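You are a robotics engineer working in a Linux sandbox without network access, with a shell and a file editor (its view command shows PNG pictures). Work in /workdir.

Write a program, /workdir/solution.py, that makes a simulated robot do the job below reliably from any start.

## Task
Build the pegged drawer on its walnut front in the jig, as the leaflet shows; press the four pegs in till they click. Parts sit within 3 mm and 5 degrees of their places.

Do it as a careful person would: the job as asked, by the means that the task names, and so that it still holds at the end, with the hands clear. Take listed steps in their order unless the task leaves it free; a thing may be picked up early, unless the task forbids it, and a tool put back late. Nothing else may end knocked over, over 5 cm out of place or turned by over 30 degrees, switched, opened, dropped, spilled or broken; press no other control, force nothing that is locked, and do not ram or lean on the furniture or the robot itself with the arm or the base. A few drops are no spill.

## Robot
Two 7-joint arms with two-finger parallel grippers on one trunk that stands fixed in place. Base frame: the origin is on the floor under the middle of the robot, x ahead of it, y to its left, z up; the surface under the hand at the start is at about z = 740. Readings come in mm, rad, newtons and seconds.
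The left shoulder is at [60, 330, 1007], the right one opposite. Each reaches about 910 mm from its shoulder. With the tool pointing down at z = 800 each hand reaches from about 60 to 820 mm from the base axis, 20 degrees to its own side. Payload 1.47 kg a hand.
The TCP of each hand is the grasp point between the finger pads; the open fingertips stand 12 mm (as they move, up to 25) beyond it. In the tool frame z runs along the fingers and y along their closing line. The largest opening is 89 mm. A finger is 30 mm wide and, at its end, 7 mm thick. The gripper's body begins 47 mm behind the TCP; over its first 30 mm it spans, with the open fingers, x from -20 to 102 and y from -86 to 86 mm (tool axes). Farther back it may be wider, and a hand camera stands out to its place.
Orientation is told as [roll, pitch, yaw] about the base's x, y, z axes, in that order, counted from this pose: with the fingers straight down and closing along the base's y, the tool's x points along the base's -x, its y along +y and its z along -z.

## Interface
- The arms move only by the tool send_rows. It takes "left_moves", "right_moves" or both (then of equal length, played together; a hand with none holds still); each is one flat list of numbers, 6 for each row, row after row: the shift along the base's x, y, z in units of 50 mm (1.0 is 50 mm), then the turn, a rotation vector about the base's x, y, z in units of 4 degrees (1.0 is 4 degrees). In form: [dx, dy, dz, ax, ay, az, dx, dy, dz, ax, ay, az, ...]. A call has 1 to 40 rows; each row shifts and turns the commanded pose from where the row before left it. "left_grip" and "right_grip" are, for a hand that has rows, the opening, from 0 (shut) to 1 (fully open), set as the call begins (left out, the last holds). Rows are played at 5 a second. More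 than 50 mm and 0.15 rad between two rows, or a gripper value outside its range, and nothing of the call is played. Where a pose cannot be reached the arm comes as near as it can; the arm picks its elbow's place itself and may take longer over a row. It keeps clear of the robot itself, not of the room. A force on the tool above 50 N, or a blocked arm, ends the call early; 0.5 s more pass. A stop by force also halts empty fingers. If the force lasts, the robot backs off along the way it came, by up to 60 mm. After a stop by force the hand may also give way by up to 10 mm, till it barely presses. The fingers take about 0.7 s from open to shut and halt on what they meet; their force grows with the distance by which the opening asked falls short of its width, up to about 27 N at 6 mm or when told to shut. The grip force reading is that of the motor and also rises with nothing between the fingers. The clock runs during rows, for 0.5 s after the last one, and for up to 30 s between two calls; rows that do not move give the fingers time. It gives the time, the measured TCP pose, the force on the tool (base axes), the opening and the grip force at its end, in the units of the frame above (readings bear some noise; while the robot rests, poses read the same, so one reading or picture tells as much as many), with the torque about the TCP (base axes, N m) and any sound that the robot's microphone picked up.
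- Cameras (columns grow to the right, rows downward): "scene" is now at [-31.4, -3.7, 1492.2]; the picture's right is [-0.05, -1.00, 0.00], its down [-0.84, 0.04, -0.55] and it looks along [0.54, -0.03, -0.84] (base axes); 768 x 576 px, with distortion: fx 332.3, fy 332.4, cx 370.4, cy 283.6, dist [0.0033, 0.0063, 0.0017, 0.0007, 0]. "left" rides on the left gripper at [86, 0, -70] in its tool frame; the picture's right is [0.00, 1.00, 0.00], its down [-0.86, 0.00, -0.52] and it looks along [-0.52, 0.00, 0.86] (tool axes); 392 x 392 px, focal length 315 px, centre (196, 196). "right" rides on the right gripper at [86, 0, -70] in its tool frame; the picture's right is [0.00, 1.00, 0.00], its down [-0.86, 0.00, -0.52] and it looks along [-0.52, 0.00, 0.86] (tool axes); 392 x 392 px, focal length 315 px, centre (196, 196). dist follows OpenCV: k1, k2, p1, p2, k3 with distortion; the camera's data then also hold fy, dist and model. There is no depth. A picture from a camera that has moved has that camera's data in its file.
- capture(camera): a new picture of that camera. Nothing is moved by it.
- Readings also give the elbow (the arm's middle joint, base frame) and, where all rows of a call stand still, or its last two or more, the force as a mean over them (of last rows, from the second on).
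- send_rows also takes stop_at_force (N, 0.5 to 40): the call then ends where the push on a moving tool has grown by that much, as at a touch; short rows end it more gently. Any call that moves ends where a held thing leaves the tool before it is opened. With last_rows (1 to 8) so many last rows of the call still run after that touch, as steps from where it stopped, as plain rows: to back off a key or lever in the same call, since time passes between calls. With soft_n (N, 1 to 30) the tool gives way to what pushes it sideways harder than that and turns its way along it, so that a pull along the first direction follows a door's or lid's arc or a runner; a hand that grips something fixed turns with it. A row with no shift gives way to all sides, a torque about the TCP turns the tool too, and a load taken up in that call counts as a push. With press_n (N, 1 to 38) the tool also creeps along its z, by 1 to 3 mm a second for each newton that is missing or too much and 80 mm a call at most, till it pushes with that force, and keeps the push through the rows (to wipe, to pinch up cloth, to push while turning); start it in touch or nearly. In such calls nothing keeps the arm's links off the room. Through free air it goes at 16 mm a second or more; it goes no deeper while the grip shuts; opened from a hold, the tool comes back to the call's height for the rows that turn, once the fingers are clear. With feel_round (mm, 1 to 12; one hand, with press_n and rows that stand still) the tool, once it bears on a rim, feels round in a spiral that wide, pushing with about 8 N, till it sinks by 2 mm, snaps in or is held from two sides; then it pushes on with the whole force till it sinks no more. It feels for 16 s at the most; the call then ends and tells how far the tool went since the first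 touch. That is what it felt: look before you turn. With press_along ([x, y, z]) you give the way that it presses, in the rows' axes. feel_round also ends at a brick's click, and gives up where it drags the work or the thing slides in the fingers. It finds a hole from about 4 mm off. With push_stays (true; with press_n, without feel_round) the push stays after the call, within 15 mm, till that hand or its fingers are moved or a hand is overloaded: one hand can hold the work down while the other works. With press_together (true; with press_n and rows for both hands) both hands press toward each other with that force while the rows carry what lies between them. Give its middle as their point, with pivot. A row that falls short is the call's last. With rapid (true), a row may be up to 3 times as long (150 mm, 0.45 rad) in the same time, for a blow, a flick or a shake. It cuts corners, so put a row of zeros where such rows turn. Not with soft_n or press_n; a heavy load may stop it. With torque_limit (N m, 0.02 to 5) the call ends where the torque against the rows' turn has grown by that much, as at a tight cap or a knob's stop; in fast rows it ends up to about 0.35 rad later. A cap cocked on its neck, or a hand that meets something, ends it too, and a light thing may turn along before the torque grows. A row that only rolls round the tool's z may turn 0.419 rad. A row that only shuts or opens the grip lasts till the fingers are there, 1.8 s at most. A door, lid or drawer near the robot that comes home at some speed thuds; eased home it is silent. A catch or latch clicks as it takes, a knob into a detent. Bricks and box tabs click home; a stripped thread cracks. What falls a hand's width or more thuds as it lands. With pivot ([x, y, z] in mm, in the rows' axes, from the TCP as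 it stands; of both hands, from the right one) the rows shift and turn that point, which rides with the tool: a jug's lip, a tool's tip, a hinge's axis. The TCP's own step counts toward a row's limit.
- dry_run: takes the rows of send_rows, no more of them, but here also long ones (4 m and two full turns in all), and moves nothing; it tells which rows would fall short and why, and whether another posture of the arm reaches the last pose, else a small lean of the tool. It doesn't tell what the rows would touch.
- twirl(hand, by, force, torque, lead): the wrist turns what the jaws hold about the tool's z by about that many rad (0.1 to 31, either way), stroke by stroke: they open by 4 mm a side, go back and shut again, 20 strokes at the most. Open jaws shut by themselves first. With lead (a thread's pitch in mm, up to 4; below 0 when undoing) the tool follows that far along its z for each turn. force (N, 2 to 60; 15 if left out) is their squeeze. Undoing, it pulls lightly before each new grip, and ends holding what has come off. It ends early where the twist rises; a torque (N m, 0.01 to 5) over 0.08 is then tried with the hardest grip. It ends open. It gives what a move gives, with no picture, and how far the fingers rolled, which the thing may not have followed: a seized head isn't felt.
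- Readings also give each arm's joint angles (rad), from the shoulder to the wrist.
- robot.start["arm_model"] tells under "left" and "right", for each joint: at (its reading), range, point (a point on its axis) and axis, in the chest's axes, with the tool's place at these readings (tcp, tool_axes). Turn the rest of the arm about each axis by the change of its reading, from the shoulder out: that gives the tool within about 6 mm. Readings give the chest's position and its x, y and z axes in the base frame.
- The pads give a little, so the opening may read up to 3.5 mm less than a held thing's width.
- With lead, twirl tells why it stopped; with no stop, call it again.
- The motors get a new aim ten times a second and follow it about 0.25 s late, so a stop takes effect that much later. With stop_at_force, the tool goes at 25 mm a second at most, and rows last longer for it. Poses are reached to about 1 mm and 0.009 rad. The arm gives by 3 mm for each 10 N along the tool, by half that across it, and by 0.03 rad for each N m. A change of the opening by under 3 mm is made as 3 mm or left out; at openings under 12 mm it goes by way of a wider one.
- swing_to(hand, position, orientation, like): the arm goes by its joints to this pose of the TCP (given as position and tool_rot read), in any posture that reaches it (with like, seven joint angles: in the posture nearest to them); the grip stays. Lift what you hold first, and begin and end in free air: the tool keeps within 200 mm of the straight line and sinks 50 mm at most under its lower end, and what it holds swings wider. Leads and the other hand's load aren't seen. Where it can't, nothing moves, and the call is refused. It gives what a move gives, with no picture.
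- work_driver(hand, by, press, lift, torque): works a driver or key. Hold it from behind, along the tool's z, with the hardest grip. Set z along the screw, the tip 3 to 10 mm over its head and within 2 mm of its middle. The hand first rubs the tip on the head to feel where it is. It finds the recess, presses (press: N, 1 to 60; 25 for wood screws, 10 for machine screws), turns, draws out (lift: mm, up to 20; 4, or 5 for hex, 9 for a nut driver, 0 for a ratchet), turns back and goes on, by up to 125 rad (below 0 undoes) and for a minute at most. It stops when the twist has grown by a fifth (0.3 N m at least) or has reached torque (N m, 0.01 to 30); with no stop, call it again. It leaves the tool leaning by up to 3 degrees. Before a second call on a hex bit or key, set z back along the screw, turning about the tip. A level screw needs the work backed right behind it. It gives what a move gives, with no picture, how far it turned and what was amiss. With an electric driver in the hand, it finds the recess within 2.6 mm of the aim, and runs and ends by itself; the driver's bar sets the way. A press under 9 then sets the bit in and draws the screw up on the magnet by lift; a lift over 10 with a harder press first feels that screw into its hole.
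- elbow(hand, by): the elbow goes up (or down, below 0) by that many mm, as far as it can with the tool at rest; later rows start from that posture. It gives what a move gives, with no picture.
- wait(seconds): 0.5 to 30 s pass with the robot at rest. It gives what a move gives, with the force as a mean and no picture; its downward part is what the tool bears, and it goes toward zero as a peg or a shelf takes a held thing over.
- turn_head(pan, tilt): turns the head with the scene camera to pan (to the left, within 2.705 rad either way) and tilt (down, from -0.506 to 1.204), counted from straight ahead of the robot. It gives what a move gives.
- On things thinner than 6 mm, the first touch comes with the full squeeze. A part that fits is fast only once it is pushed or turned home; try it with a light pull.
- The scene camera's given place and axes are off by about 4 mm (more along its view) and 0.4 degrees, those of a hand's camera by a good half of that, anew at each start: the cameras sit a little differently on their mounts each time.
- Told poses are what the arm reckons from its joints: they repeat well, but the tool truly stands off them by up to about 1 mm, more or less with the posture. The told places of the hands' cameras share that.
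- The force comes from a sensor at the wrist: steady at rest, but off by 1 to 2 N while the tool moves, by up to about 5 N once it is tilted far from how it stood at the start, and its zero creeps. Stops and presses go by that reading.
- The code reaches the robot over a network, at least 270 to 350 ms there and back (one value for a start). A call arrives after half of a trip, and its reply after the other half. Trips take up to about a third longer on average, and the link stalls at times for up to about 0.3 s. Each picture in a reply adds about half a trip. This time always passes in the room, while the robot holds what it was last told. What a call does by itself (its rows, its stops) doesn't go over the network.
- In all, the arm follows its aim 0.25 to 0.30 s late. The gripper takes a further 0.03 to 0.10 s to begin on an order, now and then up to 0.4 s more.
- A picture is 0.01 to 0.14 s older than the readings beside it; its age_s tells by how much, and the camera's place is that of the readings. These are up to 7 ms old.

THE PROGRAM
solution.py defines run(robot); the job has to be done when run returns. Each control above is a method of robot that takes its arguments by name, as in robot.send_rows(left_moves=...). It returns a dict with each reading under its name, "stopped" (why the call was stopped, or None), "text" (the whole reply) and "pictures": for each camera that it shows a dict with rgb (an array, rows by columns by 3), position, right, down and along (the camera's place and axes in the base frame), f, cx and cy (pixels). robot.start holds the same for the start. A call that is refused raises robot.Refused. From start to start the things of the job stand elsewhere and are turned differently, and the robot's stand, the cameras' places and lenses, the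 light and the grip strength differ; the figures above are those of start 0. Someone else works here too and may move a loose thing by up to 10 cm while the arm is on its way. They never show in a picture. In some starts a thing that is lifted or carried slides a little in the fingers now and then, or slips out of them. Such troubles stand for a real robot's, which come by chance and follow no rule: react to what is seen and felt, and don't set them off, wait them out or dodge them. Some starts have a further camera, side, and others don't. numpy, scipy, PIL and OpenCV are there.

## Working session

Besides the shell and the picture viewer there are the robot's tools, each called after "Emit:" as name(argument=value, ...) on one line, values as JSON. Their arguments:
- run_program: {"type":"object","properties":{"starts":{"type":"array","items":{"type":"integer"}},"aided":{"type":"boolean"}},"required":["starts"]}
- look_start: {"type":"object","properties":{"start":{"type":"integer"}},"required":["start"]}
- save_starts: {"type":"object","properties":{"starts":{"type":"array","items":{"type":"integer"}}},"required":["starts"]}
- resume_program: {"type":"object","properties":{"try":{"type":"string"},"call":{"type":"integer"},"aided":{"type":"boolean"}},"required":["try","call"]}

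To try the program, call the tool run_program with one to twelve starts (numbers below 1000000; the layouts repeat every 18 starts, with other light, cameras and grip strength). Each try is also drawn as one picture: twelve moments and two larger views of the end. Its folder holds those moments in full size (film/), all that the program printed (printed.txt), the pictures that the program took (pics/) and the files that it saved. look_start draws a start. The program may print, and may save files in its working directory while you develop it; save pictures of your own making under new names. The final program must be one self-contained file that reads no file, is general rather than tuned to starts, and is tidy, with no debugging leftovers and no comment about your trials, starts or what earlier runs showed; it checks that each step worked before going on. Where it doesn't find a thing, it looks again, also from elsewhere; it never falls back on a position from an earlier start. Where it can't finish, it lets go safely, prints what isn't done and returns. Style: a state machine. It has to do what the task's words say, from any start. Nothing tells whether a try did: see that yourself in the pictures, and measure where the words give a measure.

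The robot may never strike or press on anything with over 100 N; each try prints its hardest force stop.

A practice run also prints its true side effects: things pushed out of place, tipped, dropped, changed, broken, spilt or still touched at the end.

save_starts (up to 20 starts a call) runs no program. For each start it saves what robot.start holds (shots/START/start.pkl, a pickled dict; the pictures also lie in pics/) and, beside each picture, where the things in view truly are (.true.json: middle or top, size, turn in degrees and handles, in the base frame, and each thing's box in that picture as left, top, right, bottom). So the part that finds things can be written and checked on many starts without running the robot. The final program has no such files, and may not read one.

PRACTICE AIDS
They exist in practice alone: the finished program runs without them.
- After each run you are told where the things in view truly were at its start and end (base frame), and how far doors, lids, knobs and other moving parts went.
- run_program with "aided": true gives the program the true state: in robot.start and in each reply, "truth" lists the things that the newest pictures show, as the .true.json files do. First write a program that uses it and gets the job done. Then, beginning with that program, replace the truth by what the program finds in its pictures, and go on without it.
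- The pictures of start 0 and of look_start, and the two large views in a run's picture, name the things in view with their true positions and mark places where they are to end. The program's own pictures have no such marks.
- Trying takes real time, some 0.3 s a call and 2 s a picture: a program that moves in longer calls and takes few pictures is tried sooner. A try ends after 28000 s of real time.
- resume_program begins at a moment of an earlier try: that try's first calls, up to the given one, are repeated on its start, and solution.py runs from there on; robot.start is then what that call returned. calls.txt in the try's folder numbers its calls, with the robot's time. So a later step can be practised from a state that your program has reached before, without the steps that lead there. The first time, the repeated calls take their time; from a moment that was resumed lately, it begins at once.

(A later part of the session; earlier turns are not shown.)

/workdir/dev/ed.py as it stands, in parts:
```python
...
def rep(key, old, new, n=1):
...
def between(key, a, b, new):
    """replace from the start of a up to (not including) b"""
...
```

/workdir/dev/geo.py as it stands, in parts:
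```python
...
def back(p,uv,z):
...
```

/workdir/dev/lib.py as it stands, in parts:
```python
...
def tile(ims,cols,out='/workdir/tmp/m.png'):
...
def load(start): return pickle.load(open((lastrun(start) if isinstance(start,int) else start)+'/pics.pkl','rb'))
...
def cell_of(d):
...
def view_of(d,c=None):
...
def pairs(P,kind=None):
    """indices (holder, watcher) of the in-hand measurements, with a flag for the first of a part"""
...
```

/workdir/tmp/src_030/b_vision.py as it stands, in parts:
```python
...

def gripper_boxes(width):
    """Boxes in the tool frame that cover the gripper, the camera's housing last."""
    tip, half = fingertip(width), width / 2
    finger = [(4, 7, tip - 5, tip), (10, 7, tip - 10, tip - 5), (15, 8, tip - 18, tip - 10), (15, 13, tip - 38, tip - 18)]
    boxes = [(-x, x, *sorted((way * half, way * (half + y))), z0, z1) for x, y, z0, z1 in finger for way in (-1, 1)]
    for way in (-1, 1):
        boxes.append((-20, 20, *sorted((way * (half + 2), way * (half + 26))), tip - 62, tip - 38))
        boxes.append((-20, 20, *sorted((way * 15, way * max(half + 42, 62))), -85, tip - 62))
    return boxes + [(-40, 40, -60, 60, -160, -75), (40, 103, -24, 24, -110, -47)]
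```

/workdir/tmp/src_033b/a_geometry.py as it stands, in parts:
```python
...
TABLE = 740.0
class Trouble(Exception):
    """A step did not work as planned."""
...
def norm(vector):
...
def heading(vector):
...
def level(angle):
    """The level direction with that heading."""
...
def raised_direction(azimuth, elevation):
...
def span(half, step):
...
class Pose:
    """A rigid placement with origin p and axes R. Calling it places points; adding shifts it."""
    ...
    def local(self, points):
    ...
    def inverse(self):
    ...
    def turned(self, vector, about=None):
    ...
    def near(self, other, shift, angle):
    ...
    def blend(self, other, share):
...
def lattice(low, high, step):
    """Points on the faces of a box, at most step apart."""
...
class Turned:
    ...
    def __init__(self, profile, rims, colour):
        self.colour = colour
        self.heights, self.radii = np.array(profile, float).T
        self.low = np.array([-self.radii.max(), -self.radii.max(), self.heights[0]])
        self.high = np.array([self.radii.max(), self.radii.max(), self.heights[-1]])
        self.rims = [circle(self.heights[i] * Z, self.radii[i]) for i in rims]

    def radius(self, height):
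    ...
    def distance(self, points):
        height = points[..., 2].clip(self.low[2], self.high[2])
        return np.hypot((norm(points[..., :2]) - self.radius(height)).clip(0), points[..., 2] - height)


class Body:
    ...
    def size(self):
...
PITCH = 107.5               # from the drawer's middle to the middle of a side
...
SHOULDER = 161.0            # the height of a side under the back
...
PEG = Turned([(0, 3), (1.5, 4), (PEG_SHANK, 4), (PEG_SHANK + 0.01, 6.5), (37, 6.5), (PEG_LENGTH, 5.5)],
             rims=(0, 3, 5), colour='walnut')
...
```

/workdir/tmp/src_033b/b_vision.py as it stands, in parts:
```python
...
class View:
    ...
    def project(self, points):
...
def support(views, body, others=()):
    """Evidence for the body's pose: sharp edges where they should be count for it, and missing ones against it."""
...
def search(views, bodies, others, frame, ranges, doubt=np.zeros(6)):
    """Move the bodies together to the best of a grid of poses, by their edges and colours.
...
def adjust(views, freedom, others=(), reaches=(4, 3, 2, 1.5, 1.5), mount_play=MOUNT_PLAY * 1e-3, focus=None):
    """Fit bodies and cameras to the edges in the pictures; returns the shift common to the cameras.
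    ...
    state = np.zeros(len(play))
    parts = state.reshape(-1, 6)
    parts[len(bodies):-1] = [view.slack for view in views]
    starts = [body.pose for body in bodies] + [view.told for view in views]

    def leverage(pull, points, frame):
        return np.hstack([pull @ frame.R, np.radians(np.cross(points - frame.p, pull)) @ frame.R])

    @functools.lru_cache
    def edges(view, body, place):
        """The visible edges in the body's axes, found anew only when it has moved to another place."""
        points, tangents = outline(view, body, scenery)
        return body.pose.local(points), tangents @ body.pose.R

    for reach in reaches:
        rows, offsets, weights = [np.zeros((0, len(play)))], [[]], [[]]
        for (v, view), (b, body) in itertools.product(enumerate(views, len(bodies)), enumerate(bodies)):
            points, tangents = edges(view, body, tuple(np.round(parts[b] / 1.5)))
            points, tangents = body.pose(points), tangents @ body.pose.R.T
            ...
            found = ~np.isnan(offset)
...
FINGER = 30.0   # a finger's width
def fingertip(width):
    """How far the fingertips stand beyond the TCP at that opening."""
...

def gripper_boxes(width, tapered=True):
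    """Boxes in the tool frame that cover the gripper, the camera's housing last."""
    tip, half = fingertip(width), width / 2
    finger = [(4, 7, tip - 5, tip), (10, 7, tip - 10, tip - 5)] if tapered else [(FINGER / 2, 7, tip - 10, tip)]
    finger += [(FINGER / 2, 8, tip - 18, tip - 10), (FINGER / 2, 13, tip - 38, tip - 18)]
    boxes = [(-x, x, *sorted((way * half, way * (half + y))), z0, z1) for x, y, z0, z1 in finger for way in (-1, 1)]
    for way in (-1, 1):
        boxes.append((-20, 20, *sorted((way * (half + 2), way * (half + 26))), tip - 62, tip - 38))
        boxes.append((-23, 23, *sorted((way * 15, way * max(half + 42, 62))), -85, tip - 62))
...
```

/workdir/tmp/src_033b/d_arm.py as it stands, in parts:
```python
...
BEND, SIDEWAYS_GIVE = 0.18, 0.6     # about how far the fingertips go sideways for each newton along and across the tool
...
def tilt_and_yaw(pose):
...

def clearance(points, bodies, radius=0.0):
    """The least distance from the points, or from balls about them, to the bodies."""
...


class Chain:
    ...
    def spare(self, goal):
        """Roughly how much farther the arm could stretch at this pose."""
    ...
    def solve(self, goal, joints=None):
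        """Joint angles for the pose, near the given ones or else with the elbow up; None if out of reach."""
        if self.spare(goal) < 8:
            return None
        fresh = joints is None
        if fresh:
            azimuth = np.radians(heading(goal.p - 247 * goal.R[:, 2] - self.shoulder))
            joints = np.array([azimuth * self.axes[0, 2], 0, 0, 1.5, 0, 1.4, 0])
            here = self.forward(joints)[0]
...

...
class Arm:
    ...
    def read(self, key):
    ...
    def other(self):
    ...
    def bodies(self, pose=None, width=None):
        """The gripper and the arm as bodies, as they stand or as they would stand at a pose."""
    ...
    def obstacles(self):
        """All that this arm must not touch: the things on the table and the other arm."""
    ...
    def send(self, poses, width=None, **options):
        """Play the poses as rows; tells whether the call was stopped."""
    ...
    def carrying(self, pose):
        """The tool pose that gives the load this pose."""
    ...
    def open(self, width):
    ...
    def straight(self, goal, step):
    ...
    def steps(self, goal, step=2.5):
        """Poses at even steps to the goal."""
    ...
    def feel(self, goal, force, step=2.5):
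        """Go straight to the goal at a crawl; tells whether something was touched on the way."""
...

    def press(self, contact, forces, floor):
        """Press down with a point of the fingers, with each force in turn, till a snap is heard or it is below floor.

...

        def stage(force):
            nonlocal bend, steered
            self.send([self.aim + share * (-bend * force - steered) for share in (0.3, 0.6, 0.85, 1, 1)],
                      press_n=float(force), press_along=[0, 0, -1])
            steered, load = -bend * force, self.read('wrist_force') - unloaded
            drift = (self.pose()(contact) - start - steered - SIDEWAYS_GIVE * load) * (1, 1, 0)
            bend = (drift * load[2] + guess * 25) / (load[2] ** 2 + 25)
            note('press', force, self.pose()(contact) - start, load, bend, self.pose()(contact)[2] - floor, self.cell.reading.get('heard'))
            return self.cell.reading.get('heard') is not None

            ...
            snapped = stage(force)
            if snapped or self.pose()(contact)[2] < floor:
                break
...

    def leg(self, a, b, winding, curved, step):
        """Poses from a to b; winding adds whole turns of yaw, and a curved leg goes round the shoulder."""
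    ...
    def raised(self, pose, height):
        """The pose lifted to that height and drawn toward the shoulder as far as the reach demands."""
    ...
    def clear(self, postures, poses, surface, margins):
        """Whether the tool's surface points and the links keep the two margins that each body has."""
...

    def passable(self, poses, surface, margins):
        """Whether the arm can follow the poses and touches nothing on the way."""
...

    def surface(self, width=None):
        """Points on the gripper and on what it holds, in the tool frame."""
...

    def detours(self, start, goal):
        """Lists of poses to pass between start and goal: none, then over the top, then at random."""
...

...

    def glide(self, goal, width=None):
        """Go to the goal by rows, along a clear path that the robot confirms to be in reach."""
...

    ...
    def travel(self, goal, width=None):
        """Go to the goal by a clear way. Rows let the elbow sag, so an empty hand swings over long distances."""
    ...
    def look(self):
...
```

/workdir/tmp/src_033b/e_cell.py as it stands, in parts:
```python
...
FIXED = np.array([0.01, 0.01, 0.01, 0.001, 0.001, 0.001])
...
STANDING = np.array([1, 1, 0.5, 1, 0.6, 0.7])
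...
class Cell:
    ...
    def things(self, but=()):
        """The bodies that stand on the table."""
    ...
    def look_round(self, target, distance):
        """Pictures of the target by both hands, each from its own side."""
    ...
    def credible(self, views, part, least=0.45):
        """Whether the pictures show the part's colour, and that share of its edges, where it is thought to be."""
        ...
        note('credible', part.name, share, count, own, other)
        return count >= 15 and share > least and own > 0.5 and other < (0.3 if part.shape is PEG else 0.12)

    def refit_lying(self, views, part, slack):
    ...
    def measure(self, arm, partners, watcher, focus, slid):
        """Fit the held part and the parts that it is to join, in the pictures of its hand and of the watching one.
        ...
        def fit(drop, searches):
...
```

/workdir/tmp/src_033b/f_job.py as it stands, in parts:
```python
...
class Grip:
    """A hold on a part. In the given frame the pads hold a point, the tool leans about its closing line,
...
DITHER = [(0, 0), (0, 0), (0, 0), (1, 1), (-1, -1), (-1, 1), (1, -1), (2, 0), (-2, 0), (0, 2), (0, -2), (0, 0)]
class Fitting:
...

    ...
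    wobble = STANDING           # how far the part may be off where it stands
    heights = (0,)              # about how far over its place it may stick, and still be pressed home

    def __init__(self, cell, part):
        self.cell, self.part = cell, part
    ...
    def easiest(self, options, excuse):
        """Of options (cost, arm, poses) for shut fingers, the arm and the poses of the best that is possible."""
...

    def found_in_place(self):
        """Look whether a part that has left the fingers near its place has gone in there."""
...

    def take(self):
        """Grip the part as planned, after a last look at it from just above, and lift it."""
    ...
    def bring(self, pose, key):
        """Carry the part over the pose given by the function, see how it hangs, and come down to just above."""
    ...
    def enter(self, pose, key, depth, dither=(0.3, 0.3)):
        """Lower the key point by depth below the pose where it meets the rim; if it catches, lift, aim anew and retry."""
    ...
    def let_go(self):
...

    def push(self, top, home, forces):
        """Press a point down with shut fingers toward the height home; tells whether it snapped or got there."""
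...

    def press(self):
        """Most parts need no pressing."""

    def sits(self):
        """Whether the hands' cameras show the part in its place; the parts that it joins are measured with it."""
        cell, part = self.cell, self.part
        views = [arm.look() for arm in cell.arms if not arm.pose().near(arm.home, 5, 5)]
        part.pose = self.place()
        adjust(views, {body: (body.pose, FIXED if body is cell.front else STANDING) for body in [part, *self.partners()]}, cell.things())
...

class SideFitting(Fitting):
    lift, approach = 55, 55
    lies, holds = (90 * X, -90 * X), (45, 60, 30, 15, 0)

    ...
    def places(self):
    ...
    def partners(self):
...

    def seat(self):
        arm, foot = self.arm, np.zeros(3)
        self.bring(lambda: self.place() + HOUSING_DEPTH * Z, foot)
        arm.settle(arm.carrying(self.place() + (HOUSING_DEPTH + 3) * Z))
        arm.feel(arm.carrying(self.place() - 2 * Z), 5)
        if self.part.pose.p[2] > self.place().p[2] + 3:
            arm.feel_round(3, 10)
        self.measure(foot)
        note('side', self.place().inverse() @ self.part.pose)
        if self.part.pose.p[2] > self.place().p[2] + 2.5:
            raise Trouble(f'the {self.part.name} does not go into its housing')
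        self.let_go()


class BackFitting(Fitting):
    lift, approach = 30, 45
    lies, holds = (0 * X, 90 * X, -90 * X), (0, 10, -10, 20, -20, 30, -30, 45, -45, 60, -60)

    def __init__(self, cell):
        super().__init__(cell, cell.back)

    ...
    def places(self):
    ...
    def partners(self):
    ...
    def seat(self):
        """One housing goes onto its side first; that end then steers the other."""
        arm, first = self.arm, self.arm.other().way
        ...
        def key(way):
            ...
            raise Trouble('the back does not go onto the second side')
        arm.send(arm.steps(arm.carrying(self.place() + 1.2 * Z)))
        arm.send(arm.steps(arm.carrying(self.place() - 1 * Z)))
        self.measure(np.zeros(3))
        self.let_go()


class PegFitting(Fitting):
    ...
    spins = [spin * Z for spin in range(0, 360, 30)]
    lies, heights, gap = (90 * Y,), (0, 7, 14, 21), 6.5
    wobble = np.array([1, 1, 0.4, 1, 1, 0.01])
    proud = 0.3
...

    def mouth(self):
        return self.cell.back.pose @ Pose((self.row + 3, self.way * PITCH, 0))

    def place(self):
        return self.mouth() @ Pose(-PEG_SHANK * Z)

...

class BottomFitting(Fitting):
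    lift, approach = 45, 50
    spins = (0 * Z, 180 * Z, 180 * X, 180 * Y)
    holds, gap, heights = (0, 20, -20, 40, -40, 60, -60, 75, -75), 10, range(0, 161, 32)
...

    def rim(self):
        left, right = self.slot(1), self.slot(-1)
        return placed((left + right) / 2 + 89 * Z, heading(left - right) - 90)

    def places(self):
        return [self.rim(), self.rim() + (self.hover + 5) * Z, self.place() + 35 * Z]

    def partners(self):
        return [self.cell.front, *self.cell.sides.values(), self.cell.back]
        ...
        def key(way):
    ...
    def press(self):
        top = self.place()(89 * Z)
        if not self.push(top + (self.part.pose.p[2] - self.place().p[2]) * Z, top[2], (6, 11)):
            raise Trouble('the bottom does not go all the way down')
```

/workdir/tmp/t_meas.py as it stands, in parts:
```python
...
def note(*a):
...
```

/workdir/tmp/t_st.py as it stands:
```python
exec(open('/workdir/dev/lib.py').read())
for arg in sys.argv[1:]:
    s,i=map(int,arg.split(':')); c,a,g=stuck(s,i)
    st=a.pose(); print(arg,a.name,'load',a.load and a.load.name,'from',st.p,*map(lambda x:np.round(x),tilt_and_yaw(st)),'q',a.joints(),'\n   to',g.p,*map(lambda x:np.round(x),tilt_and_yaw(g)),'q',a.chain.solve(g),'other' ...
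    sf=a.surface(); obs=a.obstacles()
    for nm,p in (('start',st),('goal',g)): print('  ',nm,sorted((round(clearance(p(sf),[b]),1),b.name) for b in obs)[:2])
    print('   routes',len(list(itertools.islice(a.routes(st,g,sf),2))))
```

```bash
cd /workdir && cat dev/ed.py && cat > tmp/e.py <<'EOF'
import sys; sys.path.insert(0,'/workdir/dev'); from ed import *
between('d', '@functools.lru_cache\ndef gripper_points', 'def clearance', '''@functools.lru_cache
def gripper_points(width):
    """Points that cover the gripper in the tool frame: close together on the fingers, a little outside the rest."""
    boxes = np.reshape(gripper_boxes(width, tapered=False), (-1, 3, 2)).transpose(0, 2, 1)
    return np.vstack([lattice(low, high, 8) if low[2] > -30 else lattice(low - 4, high + 4, 15) for low, high in boxes])


''')
rep('d', '''        if self.spare(goal) < 8:
            return None
        fresh = joints is None
''', '''        fresh = joints is None
        if self.spare(goal) < (8 if fresh else 0):
            return None
''')
between('d', '    def passable(', '    def surface(', '''    def passable(self, joints, poses, surface, margins):
        """Whether the arm can follow the poses from that posture on and touches nothing on the way."""
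        postures = [joints]
        for pose in poses:
            postures.append(self.chain.solve(pose, postures[-1]))
            if postures[-1] is None or abs(postures[-1] - postures[-2]).max() > 0.6:
                return False
        return self.clear(postures, poses, surface, margins)

''')
between('d', '    def detours(', '    def glide(', '''    def way_out(self, pose, joints, surface, margins):
        """The nearest pose beside the given one by way of which the tool gets up into the open."""
        for reach, way in [(0, 0), *itertools.product((25, 50, 90, 140), range(0, 360, 30))]:
            aside = pose + reach * raised_direction(way, 15)
            poses = self.leg(pose, aside, 0, False, 20) + self.leg(aside, self.raised(aside, 1040), 0, False, 30)
            if self.passable(joints, poses, surface, margins):
                return aside
        return pose

    def detours(self, start, goal, ways_out):
        """Lists of poses to pass between start and goal: none, over the top, out sideways and over, then at random."""
        top = max(start.p[2], goal.p[2])
        heights = [top, top + 40] + [height for height in (980, 1040, 1100, 1170) if height > top + 60]
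        yield []
        for height in heights:
            yield [self.raised(start, height), self.raised(goal, height)]
        first, last = ways_out
        for height in heights:
            yield [first, self.raised(first, height), self.raised(last, height), last]
        chance = np.random.default_rng(0)
        for _ in range(30):
            via = start.blend(goal, chance.random()).turned(chance.normal(0, (12, 12, 40))) + chance.normal((0, 0, 60), 70)
            first, last = (chance.choice([pose @ Pose(-reach * Z), pose + reach * Z])
                           for pose, reach in zip((start, goal), chance.uniform(0, 120, 2)))
            yield [first, self.raised(via, TABLE + 100), last]

    def margins(self, ends, surface, share):
        """For each obstacle, the margins of the tool and of the links on a way between two (pose, posture) ends."""
        margins = {}
        for body in self.obstacles():
            tool, links = zip(*((clearance(pose(surface), [body]), clearance(centres, [body], radii))
                                for pose, joints in ends for centres, radii in [self.chain.links(joints)]))
            margin = min(10 if self.load is None else 18, tool[0] - 1.5, max(tool[1] - 1.5, -3))
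            margins[body] = min(margin, share * margin) - 2 * (1 - share), min(0, links[0] - 10, max(links[1] - 10, -20))
        return margins

    def routes(self, start, goal, surface):
        """Paths from start to goal that keep clear of everything, the simplest and the widest first."""
        posture = self.chain.solve(goal)
        ends = (start, self.joints()), (goal, self.joints() if posture is None else posture)
        if clearance(goal(surface), self.other().bodies()) < 10:
            return
        for share in (1, 0.5):
            margins = self.margins(ends, surface, share)
            for vias in self.detours(start, goal, (self.way_out(*end, surface, margins) for end in ends)):
                marks, main = [start, *vias, goal], len(vias) // 2
                for curved, winding in itertools.product((False, True), (0, 1, -1)) if len(vias) != 3 else [(False, 0)]:
                    poses = [pose for k, (a, b) in enumerate(zip(marks, marks[1:])) if k == main or not a.near(b, 0.1, 0.1)
                             for pose in self.leg(a, b, winding * (k == main), curved and k == main, 40 if self.load is None else 22)]
                    if self.passable(self.joints(), [start] + poses, surface, margins):
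                        yield poses

''')
EOF
python3 tmp/e.py && sed -i 's/^    print(.   routes.*/    import time; t=time.time(); r=list(itertools.islice(a.routes(st,g,sf),1)); print("   routes",[len(x) for x in r],round(time.time()-t,1))/' tmp/t_st.py && OMP_NUM_THREADS=1 timeout 500 python3 tmp/t_st.py 9:0 9:-1 12:0 12:1 12:-1 15:0 2>&1 | grep -v "^   to" | cut -c1-150
```

```text
"""from ed import rep: rep(file, old, new)"""
import glob
def rep(key, old, new, n=1):
    p=glob.glob('/workdir/src/%s_*.py'%key)[0]; s=open(p).read()
    assert s.count(old)>=1, ('missing', old[:70])
    assert n==0 or s.count(old)==n, ('count', s.count(old), old[:70])
    open(p,'w').write(s.replace(old,new))
def between(key, a, b, new):
    """replace from the start of a up to (not including) b"""
    p=glob.glob('/workdir/src/%s_*.py'%key)[0]; s=open(p).read()
    assert s.count(a)==1, ('count', s.count(a), a[:70])
    i=s.index(a); j=s.index(b,i+1) if b else len(s)
    open(p,'w').write(s[:i]+new+s[j:])
9:0 left load None from [ 380.4   80.9 1069.4] [-0. -0.  0.] 150.0 q [ 0.68 -0.25 -0.01  2.01 -0.01  1.38  0.14] 
   start [(np.float64(122.2), 'peg'), (np.float64(128.7), 'back')]
   goal [(np.float64(-6.3), 'back'), (np.float64(1.5), 'left side')]
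   routes [] 4.1
9:-1 left load peg from [304.1  33.3 829.2] [ 0. 21. -0.] 180.0 q [0.72 0.13 0.03 2.29 0.29 1.   0.56] 
   start [(np.float64(5.9), 'back'), (np.float64(41.4), 'left side')]
   goal [(np.float64(19.8), 'left side'), (np.float64(20.0), 'back')]
   routes [47] 4.5
12:0 left load peg from [307.5  50.6 809.5] [-0. 20.  0.] 179.0 q [ 0.77  0.14 -0.04  2.35  0.3   0.93  0.51] 
   start [(np.float64(-1.7), 'left side'), (np.float64(14.0), 'peg')]
   goal [(np.float64(20.0), 'back'), (np.float64(20.3), 'left side')]
   routes [57] 1.6
12:1 left load peg from [307.4  51.  830.2] [-0. 20.  0.] 179.0 q [ 0.76  0.09 -0.04  2.34  0.28  0.99  0.53] 
   start [(np.float64(-1.3), 'left side'), (np.float64(2.5), 'back')]
   goal [(np.float64(20.0), 'back'), (np.float64(20.3), 'left side')]
   routes [48] 4.3
12:-1 left load None from [318.1  50.8 818.6] [-0. 20.  0.] 179.0 q [ 0.74  0.14 -0.03  2.32  0.28  0.97  0.51] 
   start [(np.float64(-1.7), 'left side'), (np.float64(4.0), 'peg')]
   goal [(np.float64(133.0), 'peg'), (np.float64(141.7), 'back')]
   routes [12] 2.1
15:0 left load None from [ 568.4 -166.7 1016.3] [-9. -5.  0.] 119.0 q [ 0.7   0.85  0.14  0.7  -0.06  1.43 -0.27] 
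   start [(np.float64(27.1), 'peg'), (np.float64(57.2), 'right side')]
   goal [(np.float64(85.5), 'peg'), (np.float64(111.8), 'back')]
   routes [3] 0.0
```

```bash
cd /workdir && for s in 10 11 13 16 17; do awk '/^enter peg/{getline; f=$0; sub(/.*F=/,"F=",f); sub(/w=.*\] /,"",f); e=substr(f,1,45)} /^press/{if(!p){s=""}; p=1; n=split($0,a," "); s=s" "$2":"a[n-1](a[n]=="None"?"":"*")} /^pushed peg/{print e, "|", s; p=0}' runs/033_start$s/log.txt; done | cut -c1-200
```

```text
F=[-0.9, 0.2, 4.3]   |  8:14.47 13:12.17 18:10.77 23:1.78* 15:1.67 7:1.87 2:1.97
F=[-0.9, 0.5, 3.3]   |  8:12.45 13:10.65 18:4.25 23:0.55* 15:0.75 7:0.85 2:0.95
F=[-0.9, 0.8, 2.9]   |  8:10.28 13:5.58 18:0.68* 10:0.78 2:0.88
F=[0.1, 0.3, -0.5]   |  8:13.18 13:11.08 18:9.78 23:0.99* 15:1.08 7:1.18 2:1.08
F=[-0.3, 0.2, -0.1] stopped in row 3 (left ha |  8:13.85 13:12.35 18:11.05 23:2.16* 15:2.25 7:2.35 2:2.55
F=[0.2, -0.1, -0.3] stopped in row 3 (left ha |  8:15.63 13:12.53 18:11.23 23:2.43* 15:2.13 7:2.23 2:2.33
F=[-0.7, -0.1, 2.6]   |  8:11.62 13:8.52 18:1.42* 10:1.42 2:1.62
F=[-1.0, -0.3, 1.9]   |  8:12.80 13:11.00 18:1.80* 10:2.00 2:2.20
F=[0.4, 0.6, 1.2] stopped in row 3 (left hand |  8:16.82 13:12.82 18:11.42 23:2.32* 15:2.22 7:2.42 2:2.52
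F=[0.2, 0.6, 0.4] stopped in row 3 (left hand |  8:19.36 13:12.96 18:11.67 23:2.37* 15:2.26 7:2.36 2:2.46
F=[0.1, 0.2, 1.1] stopped in row 3 (left hand |  8:13.78 13:11.68 18:10.58 23:1.38* 15:1.48 7:1.78 2:1.88
F=[0.0, 0.1, 0.5] stopped in row 3 (left hand |  8:14.37 13:11.98 18:6.88 23:1.88* 15:1.98 7:2.18 2:2.27
F=[-0.1, 0.5, 3.8]   |  8:14.44 13:11.74 18:7.24 23:1.45* 15:1.54 7:1.74 2:1.74
F=[0.0, 0.7, 0.3] stopped in row 4 (left hand |  8:16.13 13:12.53 18:11.23 23:2.43* 15:2.53 7:2.43 2:2.63
F=[-1.0, 1.3, 4.6]   |  8:14.50 13:12.00 18:10.61 23:1.51* 15:1.61 7:1.70 2:1.90
F=[-1.1, 0.8, 3.9]   |  8:12.63 13:9.73 18:2.33* 10:2.43 2:2.53
F=[-0.4, 0.7, 1.9]   |  8:12.05 13:7.85 18:2.45* 10:2.45 2:2.65
F=[0.2, 0.6, 3.2]   |  8:13.69 13:11.99 18:2.99* 10:3.09 2:3.19
F=[-0.5, 1.1, 3.3]   |  8:12.71 13:8.81 18:2.51* 10:2.71 2:2.81
F=[0.9, 0.7, 3.0]   |  8:13.15 13:8.95 18:2.45* 10:2.55 2:2.75
```

```bash
cd /workdir && cat tmp/t_hull.py | head -30; grep "^credible peg" runs/033_start6/log.txt | head -8; cat > tmp/t_tip.py <<'EOF'
exec(open('/workdir/dev/lib.py').read())
ims=[]
for s,i in ((14,93),(6,77),(6,73),(13,None)):
    P=load(s)
    if i is None: i=[w for h,w,f in pairs(P,lambda k:k>=8) if w][2]
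    d=P[i]; c=cell_of(d); v=view_of(d,c); a=c.arms[d['cam']=='left']
    S=5; im=cv2.resize((255*(v.image[:,:,::-1]/255)**0.5).astype(np.uint8),None,fx=S,fy=S,interpolation=cv2.INTER_CUBIC)
    w=a.read('width'); tip=fingertip(w)
    for y in (w/2+7,-w/2-7):
        for pts,col in (([(-15,y,tip-30),(-15,y,tip),(15,y,tip),(15,y,tip-30)],(0,255,0)),([(-15,y,tip-10),(-4,y,tip),(4,y,tip),(15,y,tip-10)],(0,0,255))):
            if (a.pose().local(v.pose.p)[1]>0)==(y>0):
                q=(v.project(a.pose()(np.array(pts,float)))+0.5)*S-0.5
                cv2.polylines(im,[np.int32(q)],False,col,1,cv2.LINE_AA)
    cc=v.project(a.pose()((0,0,15)))*S
    ims.append(cv2.getRectSubPix(im,(420,420),tuple(map(float,cc))))
tile(ims,4)
EOF
OMP_NUM_THREADS=1 python3 tmp/t_tip.py
```

```text
exec(open('/workdir/dev/lib.py').read())
P=load('/workdir/runs/034_start3'); ims=[]
for i in map(int,sys.argv[1:]):
    d=P[i]; c=cell_of(d); v=view_of(d,c); a=c.arms[1]; s=1.8
    im=cv2.resize((255*(v.image[:,:,::-1]/255)**0.6).astype(np.uint8),None,fx=s,fy=s,interpolation=cv2.INTER_CUBIC)
    for b in a.hull():
        cv2.polylines(im,[cv2.convexHull(np.int32(v.project(b.corners())*s))],True,(0,0,255),1)
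    for ce,r in zip(*a.chain.links(a.joints())):
        cv2.circle(im,tuple(np.int32(v.project(ce)*s)),int(r*v.focal[0]/v.pose.local(ce)[2]*s),(255,255,0),1)
    print(i,a.pose().local(v.pose.p))
    if v.pose.R[2,1]>0: im=im[::-1,::-1].copy()
    ims.append(im)
tile(ims,len(ims))
credible peg 0.62 48 1.00 0.00
credible peg 0.79 121 0.74 0.06
credible peg 0.79 116 0.56 0.07
credible peg 0.73 102 0.48 0.02
credible peg 0.76 100 0.47 0.03
credible peg 0.81 97 0.48 0.05
credible peg 0.84 118 0.72 0.06
credible peg 0.77 114 0.58 0.07
```

View /workdir/tmp/m.png

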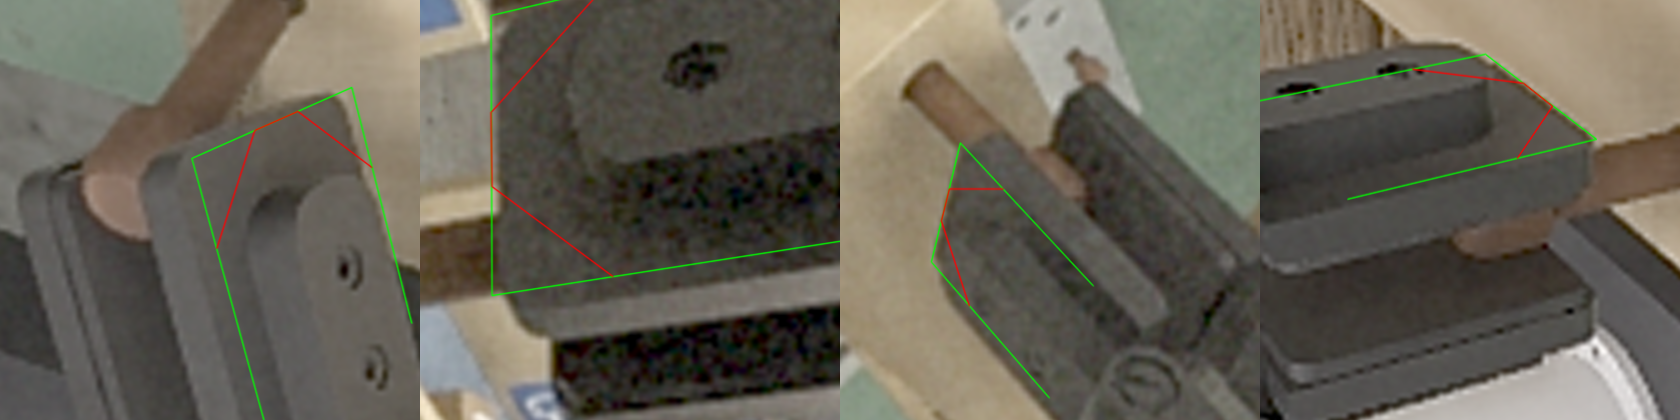

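```bash
cd /workdir && cat > tmp/e.py <<'EOF'
import sys; sys.path.insert(0,'/workdir/dev'); from ed import *
rep('b', 'def gripper_boxes(width, tapered=True):', 'def gripper_boxes(width):')
between('b', '    finger = [(4, 7, tip - 5', '    for way in (-1, 1):\n        boxes.append((-20', '''    finger = [(7, tip - 10, tip), (8, tip - 18, tip - 10), (13, tip - 38, tip - 18)]
    boxes = [(-FINGER / 2, FINGER / 2, *sorted((way * half, way * (half + y))), z0, z1) for y, z0, z1 in finger for way in (-1, 1)]
''')
rep('d', 'gripper_boxes(width, tapered=False)', 'gripper_boxes(width)')
rep('a', '''        return np.hypot((norm(points[..., :2]) - self.radius(height)).clip(0), points[..., 2] - height)
''', '''        out, beyond = norm(points[..., :2]) - self.radius(height), abs(points[..., 2] - height)
        return np.where(beyond > 0, np.hypot(out.clip(0), beyond), out)
''')
rep('e', '''        return count >= 15 and share > least and own > 0.5 and other < (0.3 if part.shape is PEG else 0.12)
''', '''        coloured = own > 0.25 and other < 0.3 if part.shape is PEG else own > 0.5 and other < 0.12
        return count >= 15 and share > least and coloured
''')
# press steers the contact over a home point
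between('d', '    def press(', '        def stage(', '''    def press(self, contact, forces, goal):
        """Press a point of the tool down toward the goal, with each force in turn, till a snap is heard or it is there.

        Tells whether it snapped. The arm bends outward under the load; each stage steers against that,
        so as not to drag the work along.
        """
        start, unloaded = self.pose()(contact), np.array(self.read('wrist_force'))
        aside, guess = (goal - start) * (1, 1, 0), BEND * level(heading(start - self.chain.shoulder))
        aside *= norm(aside) > 1.5
        bend, steered = guess, np.zeros(3)

''')
rep('d', '''            self.send([self.aim + share * (-bend * force - steered) for share in (0.3, 0.6, 0.85, 1, 1)],
                      press_n=float(force), press_along=[0, 0, -1])
            steered, load = -bend * force, self.read('wrist_force') - unloaded
''', '''            self.send([self.aim + share * (aside - bend * force - steered) for share in (0.3, 0.6, 0.85, 1, 1)],
                      press_n=float(force), press_along=[0, 0, -1])
            steered, load = aside - bend * force, self.read('wrist_force') - unloaded
''')
rep('d', "self.pose()(contact)[2] - floor,", "self.pose()(contact)[2] - goal[2],")
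rep('d', "            if snapped or self.pose()(contact)[2] < floor:", "            if snapped or self.pose()(contact)[2] < goal[2]:")

between('f', '    def found_in_place(', '    def take(', '''    def seen_in_place(self, views, heights):
        """Whether the views show the part in its place, or stuck at about one of the heights over it."""
        cell, part, last, place, fits = self.cell, self.part, self.part.pose, self.place(), []
        for height in heights if views else ():
            part.pose = place + height * Z
            if height:
                frame = Pose(self.rim().p, place.R)
                search(views, [part], cell.things(), frame, {2: (2 + heights[1] / 2, 0.7), 3: (self.leans, 3), 4: (self.leans, 3)})
            freedom = {body: (body.pose, FIXED if body is cell.front else STANDING * 0.6) for body in self.partners()}
            adjust(views, {part: (part.pose, STANDING), **freedom}, cell.things())
            above = np.clip(part.pose.p[2] - place.p[2], 0, 1.15 * heights[-1])
            if part.pose.near(place + above * Z, 2.5, 3 + self.leans * (above > 14)) and cell.credible(views, part, 0.5):
                fits.append((support(views, part, cell.things()), part.pose))
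            for body in self.partners():
                body.pose = body.rest or body.pose
        part.pose = max(fits, key=lambda fit: fit[0])[1] if fits else last
        note('fitted', cell, views)
        note('in place', part.name, [round(fit[0]) for fit in fits], place.inverse() @ part.pose)
        return bool(fits)

    def look_at_place(self):
        """Pictures of the part's place, from beyond where the part may stick out of it."""
        part, last = self.part, self.part.pose
        part.pose = self.place() + self.heights[-1] * Z
        try:
            return self.cell.look_round(self.place()((part.shape.high[2] - 2) * Z), 150 + 0.6 * part.size())
        finally:
            part.pose = last

    def found_in_place(self):
        """Look whether a part that has left the fingers near its place has gone in there."""
        last = self.part.pose
        near = self.origin and last and norm((last.p - self.place().p)[:2]) < 40
        return bool(near) and self.seen_in_place(self.look_at_place(), self.heights)

''')
between('f', '    def push(', '    def press(self):\n        """Most', '''    def push(self, forces):
        """Press the part's top down with shut fingers; tells whether it snapped home or got there."""
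        top, home = (pose(self.part.shape.high * Z) for pose in (self.part.pose, self.place()))
        options = []
        for arm, lean, twist in itertools.product(self.cell.arms, (0, 10, -10, 20, -20), span(180, 30)):
            tool = Grip(0, top, 0, tilt_and_yaw(arm.pose())[1] + twist, lean, 0).pose
            options.append((abs(lean) / 3 + abs(twist) / 90 + 2.5 * (arm is not self.arm), arm, [tool + 15 * Z, tool + (home - top)]))
        self.arm, (above, _) = self.easiest(options, f'neither hand can get at the {self.part.name} to press it')
        arm, contact = self.arm, above.local(top + 15 * Z)
        arm.travel(above, 0)
        snapped, left = False, -np.inf
        if arm.feel(above + (home[2] - top[2] - 21) * Z, 4, 3):
            snapped = arm.press(contact, forces, home - 3 * Z)
            left = arm.pose()(contact)[2] - home[2]
        arm.send(arm.straight(arm.aim + 30 * Z, 10))
        arm.aim = arm.pose()
        note('pushed', self.part.name, snapped, left)
        return -4 < left < (2.5 if snapped else self.proud)

''')
between('f', '    def sits(', '\n\nclass SideFitting', '''    def sits(self):
        """Whether the hands' cameras show the part in its place, as they stand or else from better places."""
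        views = [arm.look() for arm in self.cell.arms if not arm.pose().near(arm.home, 5, 5)]
        return self.seen_in_place(views, (0,)) or self.seen_in_place(self.look_at_place(), (0,))
''')
rep('f', '''    heights = (0,)              # about how far over its place it may stick, and still be pressed home
''', '''    heights = (0,)              # about how far over its place it may stick, and still be pressed home
    leans = 0                   # how far it may then lean
''')
rep('f', '''        arm.send(arm.steps(arm.carrying(self.place() + 1.2 * Z)))
        arm.send(arm.steps(arm.carrying(self.place() - 1 * Z)))
        self.measure(np.zeros(3))
        self.let_go()
''', '''        beyond = 0.3
        for _ in range(6):
            for height in (2.5, -1):
                arm.send(arm.steps(arm.carrying(self.place() @ Pose((beyond, 0, height))), 1.7))
            self.measure(np.zeros(3))
            gap = -min(self.place().local(self.part.pose(key(way)))[0] for way in (1, -1))
            note('gap', gap, beyond)
            if gap < 0.6:
                break
            beyond += 0.4 * gap
        else:
            raise Trouble('the back does not come into line with the sides')
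        self.let_go()
''')
rep('f', '''        """One housing goes onto its side first; that end then steers the other."""''',
 '''        """One housing goes onto its side first; that end then steers the other. Last, the holes are lined up."""''')
rep('f', "    lies, heights, gap = (90 * Y,), (0, 7, 14, 21), 6.5\n", "    lies, heights, leans, gap = (90 * Y,), (0, 7, 14, 21), 9, 6.5\n")
rep('f', '''    def mouth(self):
        return self.cell.back.pose @ Pose((self.row + 3, self.way * PITCH, 0))
''', '''    def rim(self):
        """The mouth of the back's hole."""
        return self.cell.back.pose @ Pose((self.row + 3, self.way * PITCH, 0))

    def socket(self):
        """The mouth of the side's hole under it."""
        return Pose(self.cell.sides[self.way].pose((self.row - 5, 0, SHOULDER)), self.rim().R)
''')
rep('f', 'self.mouth', 'self.rim', 0)
rep('f', "        return [self.rim() - 8 * Z, self.rim() + self.hover * Z]", "        return [self.rim() - 15 * Z, self.rim() + self.hover * Z]")
between('f', '    def seat(self):\n        self.bring(self.rim', '\n\nclass BottomFitting', '''    def seat(self):
        """The peg goes through the back, draws it into line with the side, and is pushed on till it holds there."""
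        arm, tip = self.arm, np.zeros(3)
        self.bring(self.rim, tip)
        self.enter(self.rim, tip, 4)
        for offset in DITHER[2:8]:
            socket = self.socket() @ Pose(np.append(np.multiply(offset, 0.7), 0))
            arm.send(arm.steps(arm.carrying(socket + 3 * Z)))
            arm.feel(arm.carrying(socket - 5 * Z), 5)
            if self.part.pose.p[2] > socket.p[2] - 3:
                arm.press(arm.grasp.p, (7, 11, 15), socket.p - 3.5 * Z)
            note('socket', self.part.pose.p - self.socket().p, self.socket().p - self.rim().p)
            if self.part.pose.p[2] < socket.p[2] - 2.5:
                return self.let_go()
        raise Trouble('the peg does not go into the side')

    def press(self):
        if not self.push(range(8, 39, 5)):
            raise Trouble('the peg does not click home')
''')
rep('f', '''        top = self.place()(89 * Z)
        if not self.push(top + (self.part.pose.p[2] - self.place().p[2]) * Z, top[2], (6, 11)):
''', '''        if not self.push((6, 11)):
''')
EOF
python3 tmp/e.py && cat tmp/t_plan.py && grep -n "rest" src/*.py | grep -v "rested\|self.rest = np\|joints - self.rest"
```

```text
exec(open('/workdir/dev/lib.py').read()); exec(open('/workdir/dev/layout.py').read())
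import time
def desc(f,pl):
    t=f.part.pose@f.grip.pose; u=pl@f.grip.pose
    return '%s %.0f/%.0f'%(f.arm.name[0],angle_between(t.R[:,2],-Z),angle_between(u.R[:,2],-Z))
for s in map(int,sys.argv[1:]):
    t0=time.time()
    c,ly=true_cell(s); out=[]
    fs=[SideFitting(c,-1),SideFitting(c,1),BackFitting(c)]+[PegFitting(c,p,w,r) for p,(r,w) in zip(c.pegs,itertools.product(PEG_ROWS,(-1,1)))]+[BottomFitting(c)]
    for a in c.arms: 
        q=a.chain.solve(a.home); 
    for k,f in enumerate(fs):
        if isinstance(f,PegFitting):
            f.part.pose=c.rack.pose@RACK_SLOTS[k-3]
            if k==6 and ly: 
                f.part.pose=placed([*ly[0]['centre'][:2],740],ly[0]['yaw']+90)@Pose((-19,0,3.8),turn(84*Y))
        if f.part.pose is None: out.append('?'); f.part.pose=f.place(); continue
        if f.plan(): out.append(desc(f,f.place()))
        else:
            tg=f.plan_shift()
            if tg: d=desc(f,tg); f.part.pose=tg; f.plan(); out.append('SHIFT(%s) %s'%(d,desc(f,f.place())))
            else: out.append('NUDGE')
        f.part.pose=f.place()
    print(s,' | '.join(out),'%.0fs'%(time.time()-t0),flush=True)
src/a_geometry.py:223:        nearest = (((self.low + self.high) / 2 - points) * rays).sum(1)
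src/a_geometry.py:224:        steps = nearest[:, None] + span(reach, 0.5)
src/a_geometry.py:239:        self.rest = None    # the pose at which a part was last seen to sit in the drawer
src/b_vision.py:248:    rest = adjust(views, {front: (front.pose, play[:6])}, others, (3, 2, 1.5, 1.5), MOUNT_PLAY)
src/b_vision.py:249:    return Pose(state[6:9], turn(state[9:])) @ rest
src/d_arm.py:32:    """Points that cover the gripper in the tool frame: close together on the fingers, a little outside the rest."""
src/d_arm.py:327:        """The nearest pose beside the given one by way of which the tool gets up into the open."""
src/e_cell.py:54:    def nearest_arms(self, point):
src/e_cell.py:69:        for arm in [arm] if arm else self.nearest_arms(target):
src/e_cell.py:293:            body.pose = body.rest or body.pose
src/f_job.py:33:    lies = ()                   # the turns after which it can rest on the table
src/f_job.py:203:                body.pose = body.rest or body.pose
src/f_job.py:363:        """The point of a side that the middle of the back's housing comes to rest on."""
src/f_job.py:454:        last, loose = self.part.pose, [self.part] + [peg for peg in cell.pegs if peg is not self.part and not peg.rest]
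src/g_run.py:96:        fitting.done, fitting.part.rest = True, fitting.part.pose
```

```bash
cd /workdir && cat > tmp/e.py <<'EOF'
import sys; sys.path.insert(0,'/workdir/dev'); from ed import *
between('f', '    def seen_in_place(', '    def look_at_place(', '''    def seen_in_place(self, views, heights):
        """Whether the views show the part in its place, or stuck at about one of the heights over it."""
        cell, part, last, fits = self.cell, self.part, self.part.pose, []
        for height in heights if views else ():
            part.pose = self.place() + height * Z
            if len(heights) > 1:
                search(views, [part], cell.things(), self.rim(), {2: (2 + heights[1] / 2, 0.7), 3: (self.leans, 3), 4: (self.leans, 3)})
            freedom = {body: (body.pose, FIXED if body is cell.front else STANDING) for body in [part, *self.partners()]}
            adjust(views, freedom, cell.things())
            above = np.clip(part.pose.p[2] - self.place().p[2], 0, 1.15 * heights[-1])
            if part.pose.near(self.place() + above * Z, 2.5, 3 + self.leans * (above > 14)) and cell.credible(views, part, 0.5):
                fits.append((support(views, part, cell.things()), part.pose))
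        part.pose = max(fits, key=lambda fit: fit[0])[1] if fits else last
        note('fitted', cell, views)
        note('in place', part.name, [round(fit[0]) for fit in fits], self.place().inverse() @ part.pose)
        return bool(fits)

''')
EOF
python3 tmp/e.py && (OMP_NUM_THREADS=1 timeout 560 python3 tmp/t_plan.py 0 1 2 3 4 5 6 7 8 > tmp/p1.txt 2>&1 & OMP_NUM_THREADS=1 timeout 560 python3 tmp/t_plan.py 9 10 11 12 13 14 15 16 17 > tmp/p2.txt 2>&1; wait); cat tmp/p1.txt tmp/p2.txt
```

```text
0 l 0/0 | l 0/0 | r 0/0 | l 0/0 | l 0/0 | l 15/15 | l 40/44 | r 0/0 4s
1 r 20/20 | l 0/0 | r 0/0 | r 0/0 | l 0/0 | r 0/0 | l 0/0 | r 15/15 7s
2 l 20/20 | l 0/0 | r 0/0 | l 15/15 | l 0/0 | l 15/15 | l 40/44 | r 22/22 5s
3 l 0/0 | l 0/0 | r 7/7 | l 0/0 | l 0/0 | l 0/0 | l 0/0 | r 0/0 5s
4 l 0/0 | l 0/0 | r 7/7 | l 0/0 | l 0/0 | l 0/0 | l 40/44 | r 22/22 5s
5 l 10/10 | l 0/0 | r 7/7 | r 0/0 | l 0/0 | l 15/15 | l 0/0 | r 0/0 6s
6 l 0/0 | l 0/0 | l 0/0 | l 0/0 | l 0/0 | l 0/0 | NUDGE | r 0/0 4s
7 l 0/0 | l 0/0 | r 0/0 | l 0/0 | l 0/0 | l 0/0 | l 50/34 | r 0/0 4s
8 l 0/0 | l 0/0 | r 8/7 | l 0/0 | l 0/0 | l 0/0 | r 50/34 | r 0/0 4s
9 l 0/0 | l 0/0 | r 7/7 | l 0/0 | l 0/0 | l 0/0 | l 40/44 | r 0/0 4s
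10 l 0/0 | l 0/0 | r 7/7 | l 0/0 | l 0/0 | l 0/0 | l 0/0 | r 0/0 5s
11 l 0/0 | l 0/0 | r 7/7 | l 0/0 | l 0/0 | l 0/0 | NUDGE | r 0/0 5s
12 l 0/0 | l 0/0 | r 0/0 | l 0/0 | l 0/0 | l 15/15 | l 0/0 | r 0/0 5s
13 l 0/0 | l 0/0 | l 0/0 | l 0/0 | l 0/0 | l 0/0 | NUDGE | r 0/0 5s
14 r 0/0 | l 10/10 | r 0/0 | r 0/0 | r 0/0 | r 0/0 | NUDGE | r 0/0 5s
15 l 20/20 | l 0/0 | r 0/0 | l 15/15 | l 0/0 | l 15/15 | SHIFT(l 0/0) l 40/44 | r 22/22 8s
16 l 0/0 | l 0/0 | r 0/0 | l 0/0 | l 0/0 | l 15/15 | l 0/0 | r 0/0 4s
17 l 0/0 | l 0/0 | r 7/7 | l 0/0 | l 0/0 | l 0/0 | l 50/34 | r 0/0 4s
```

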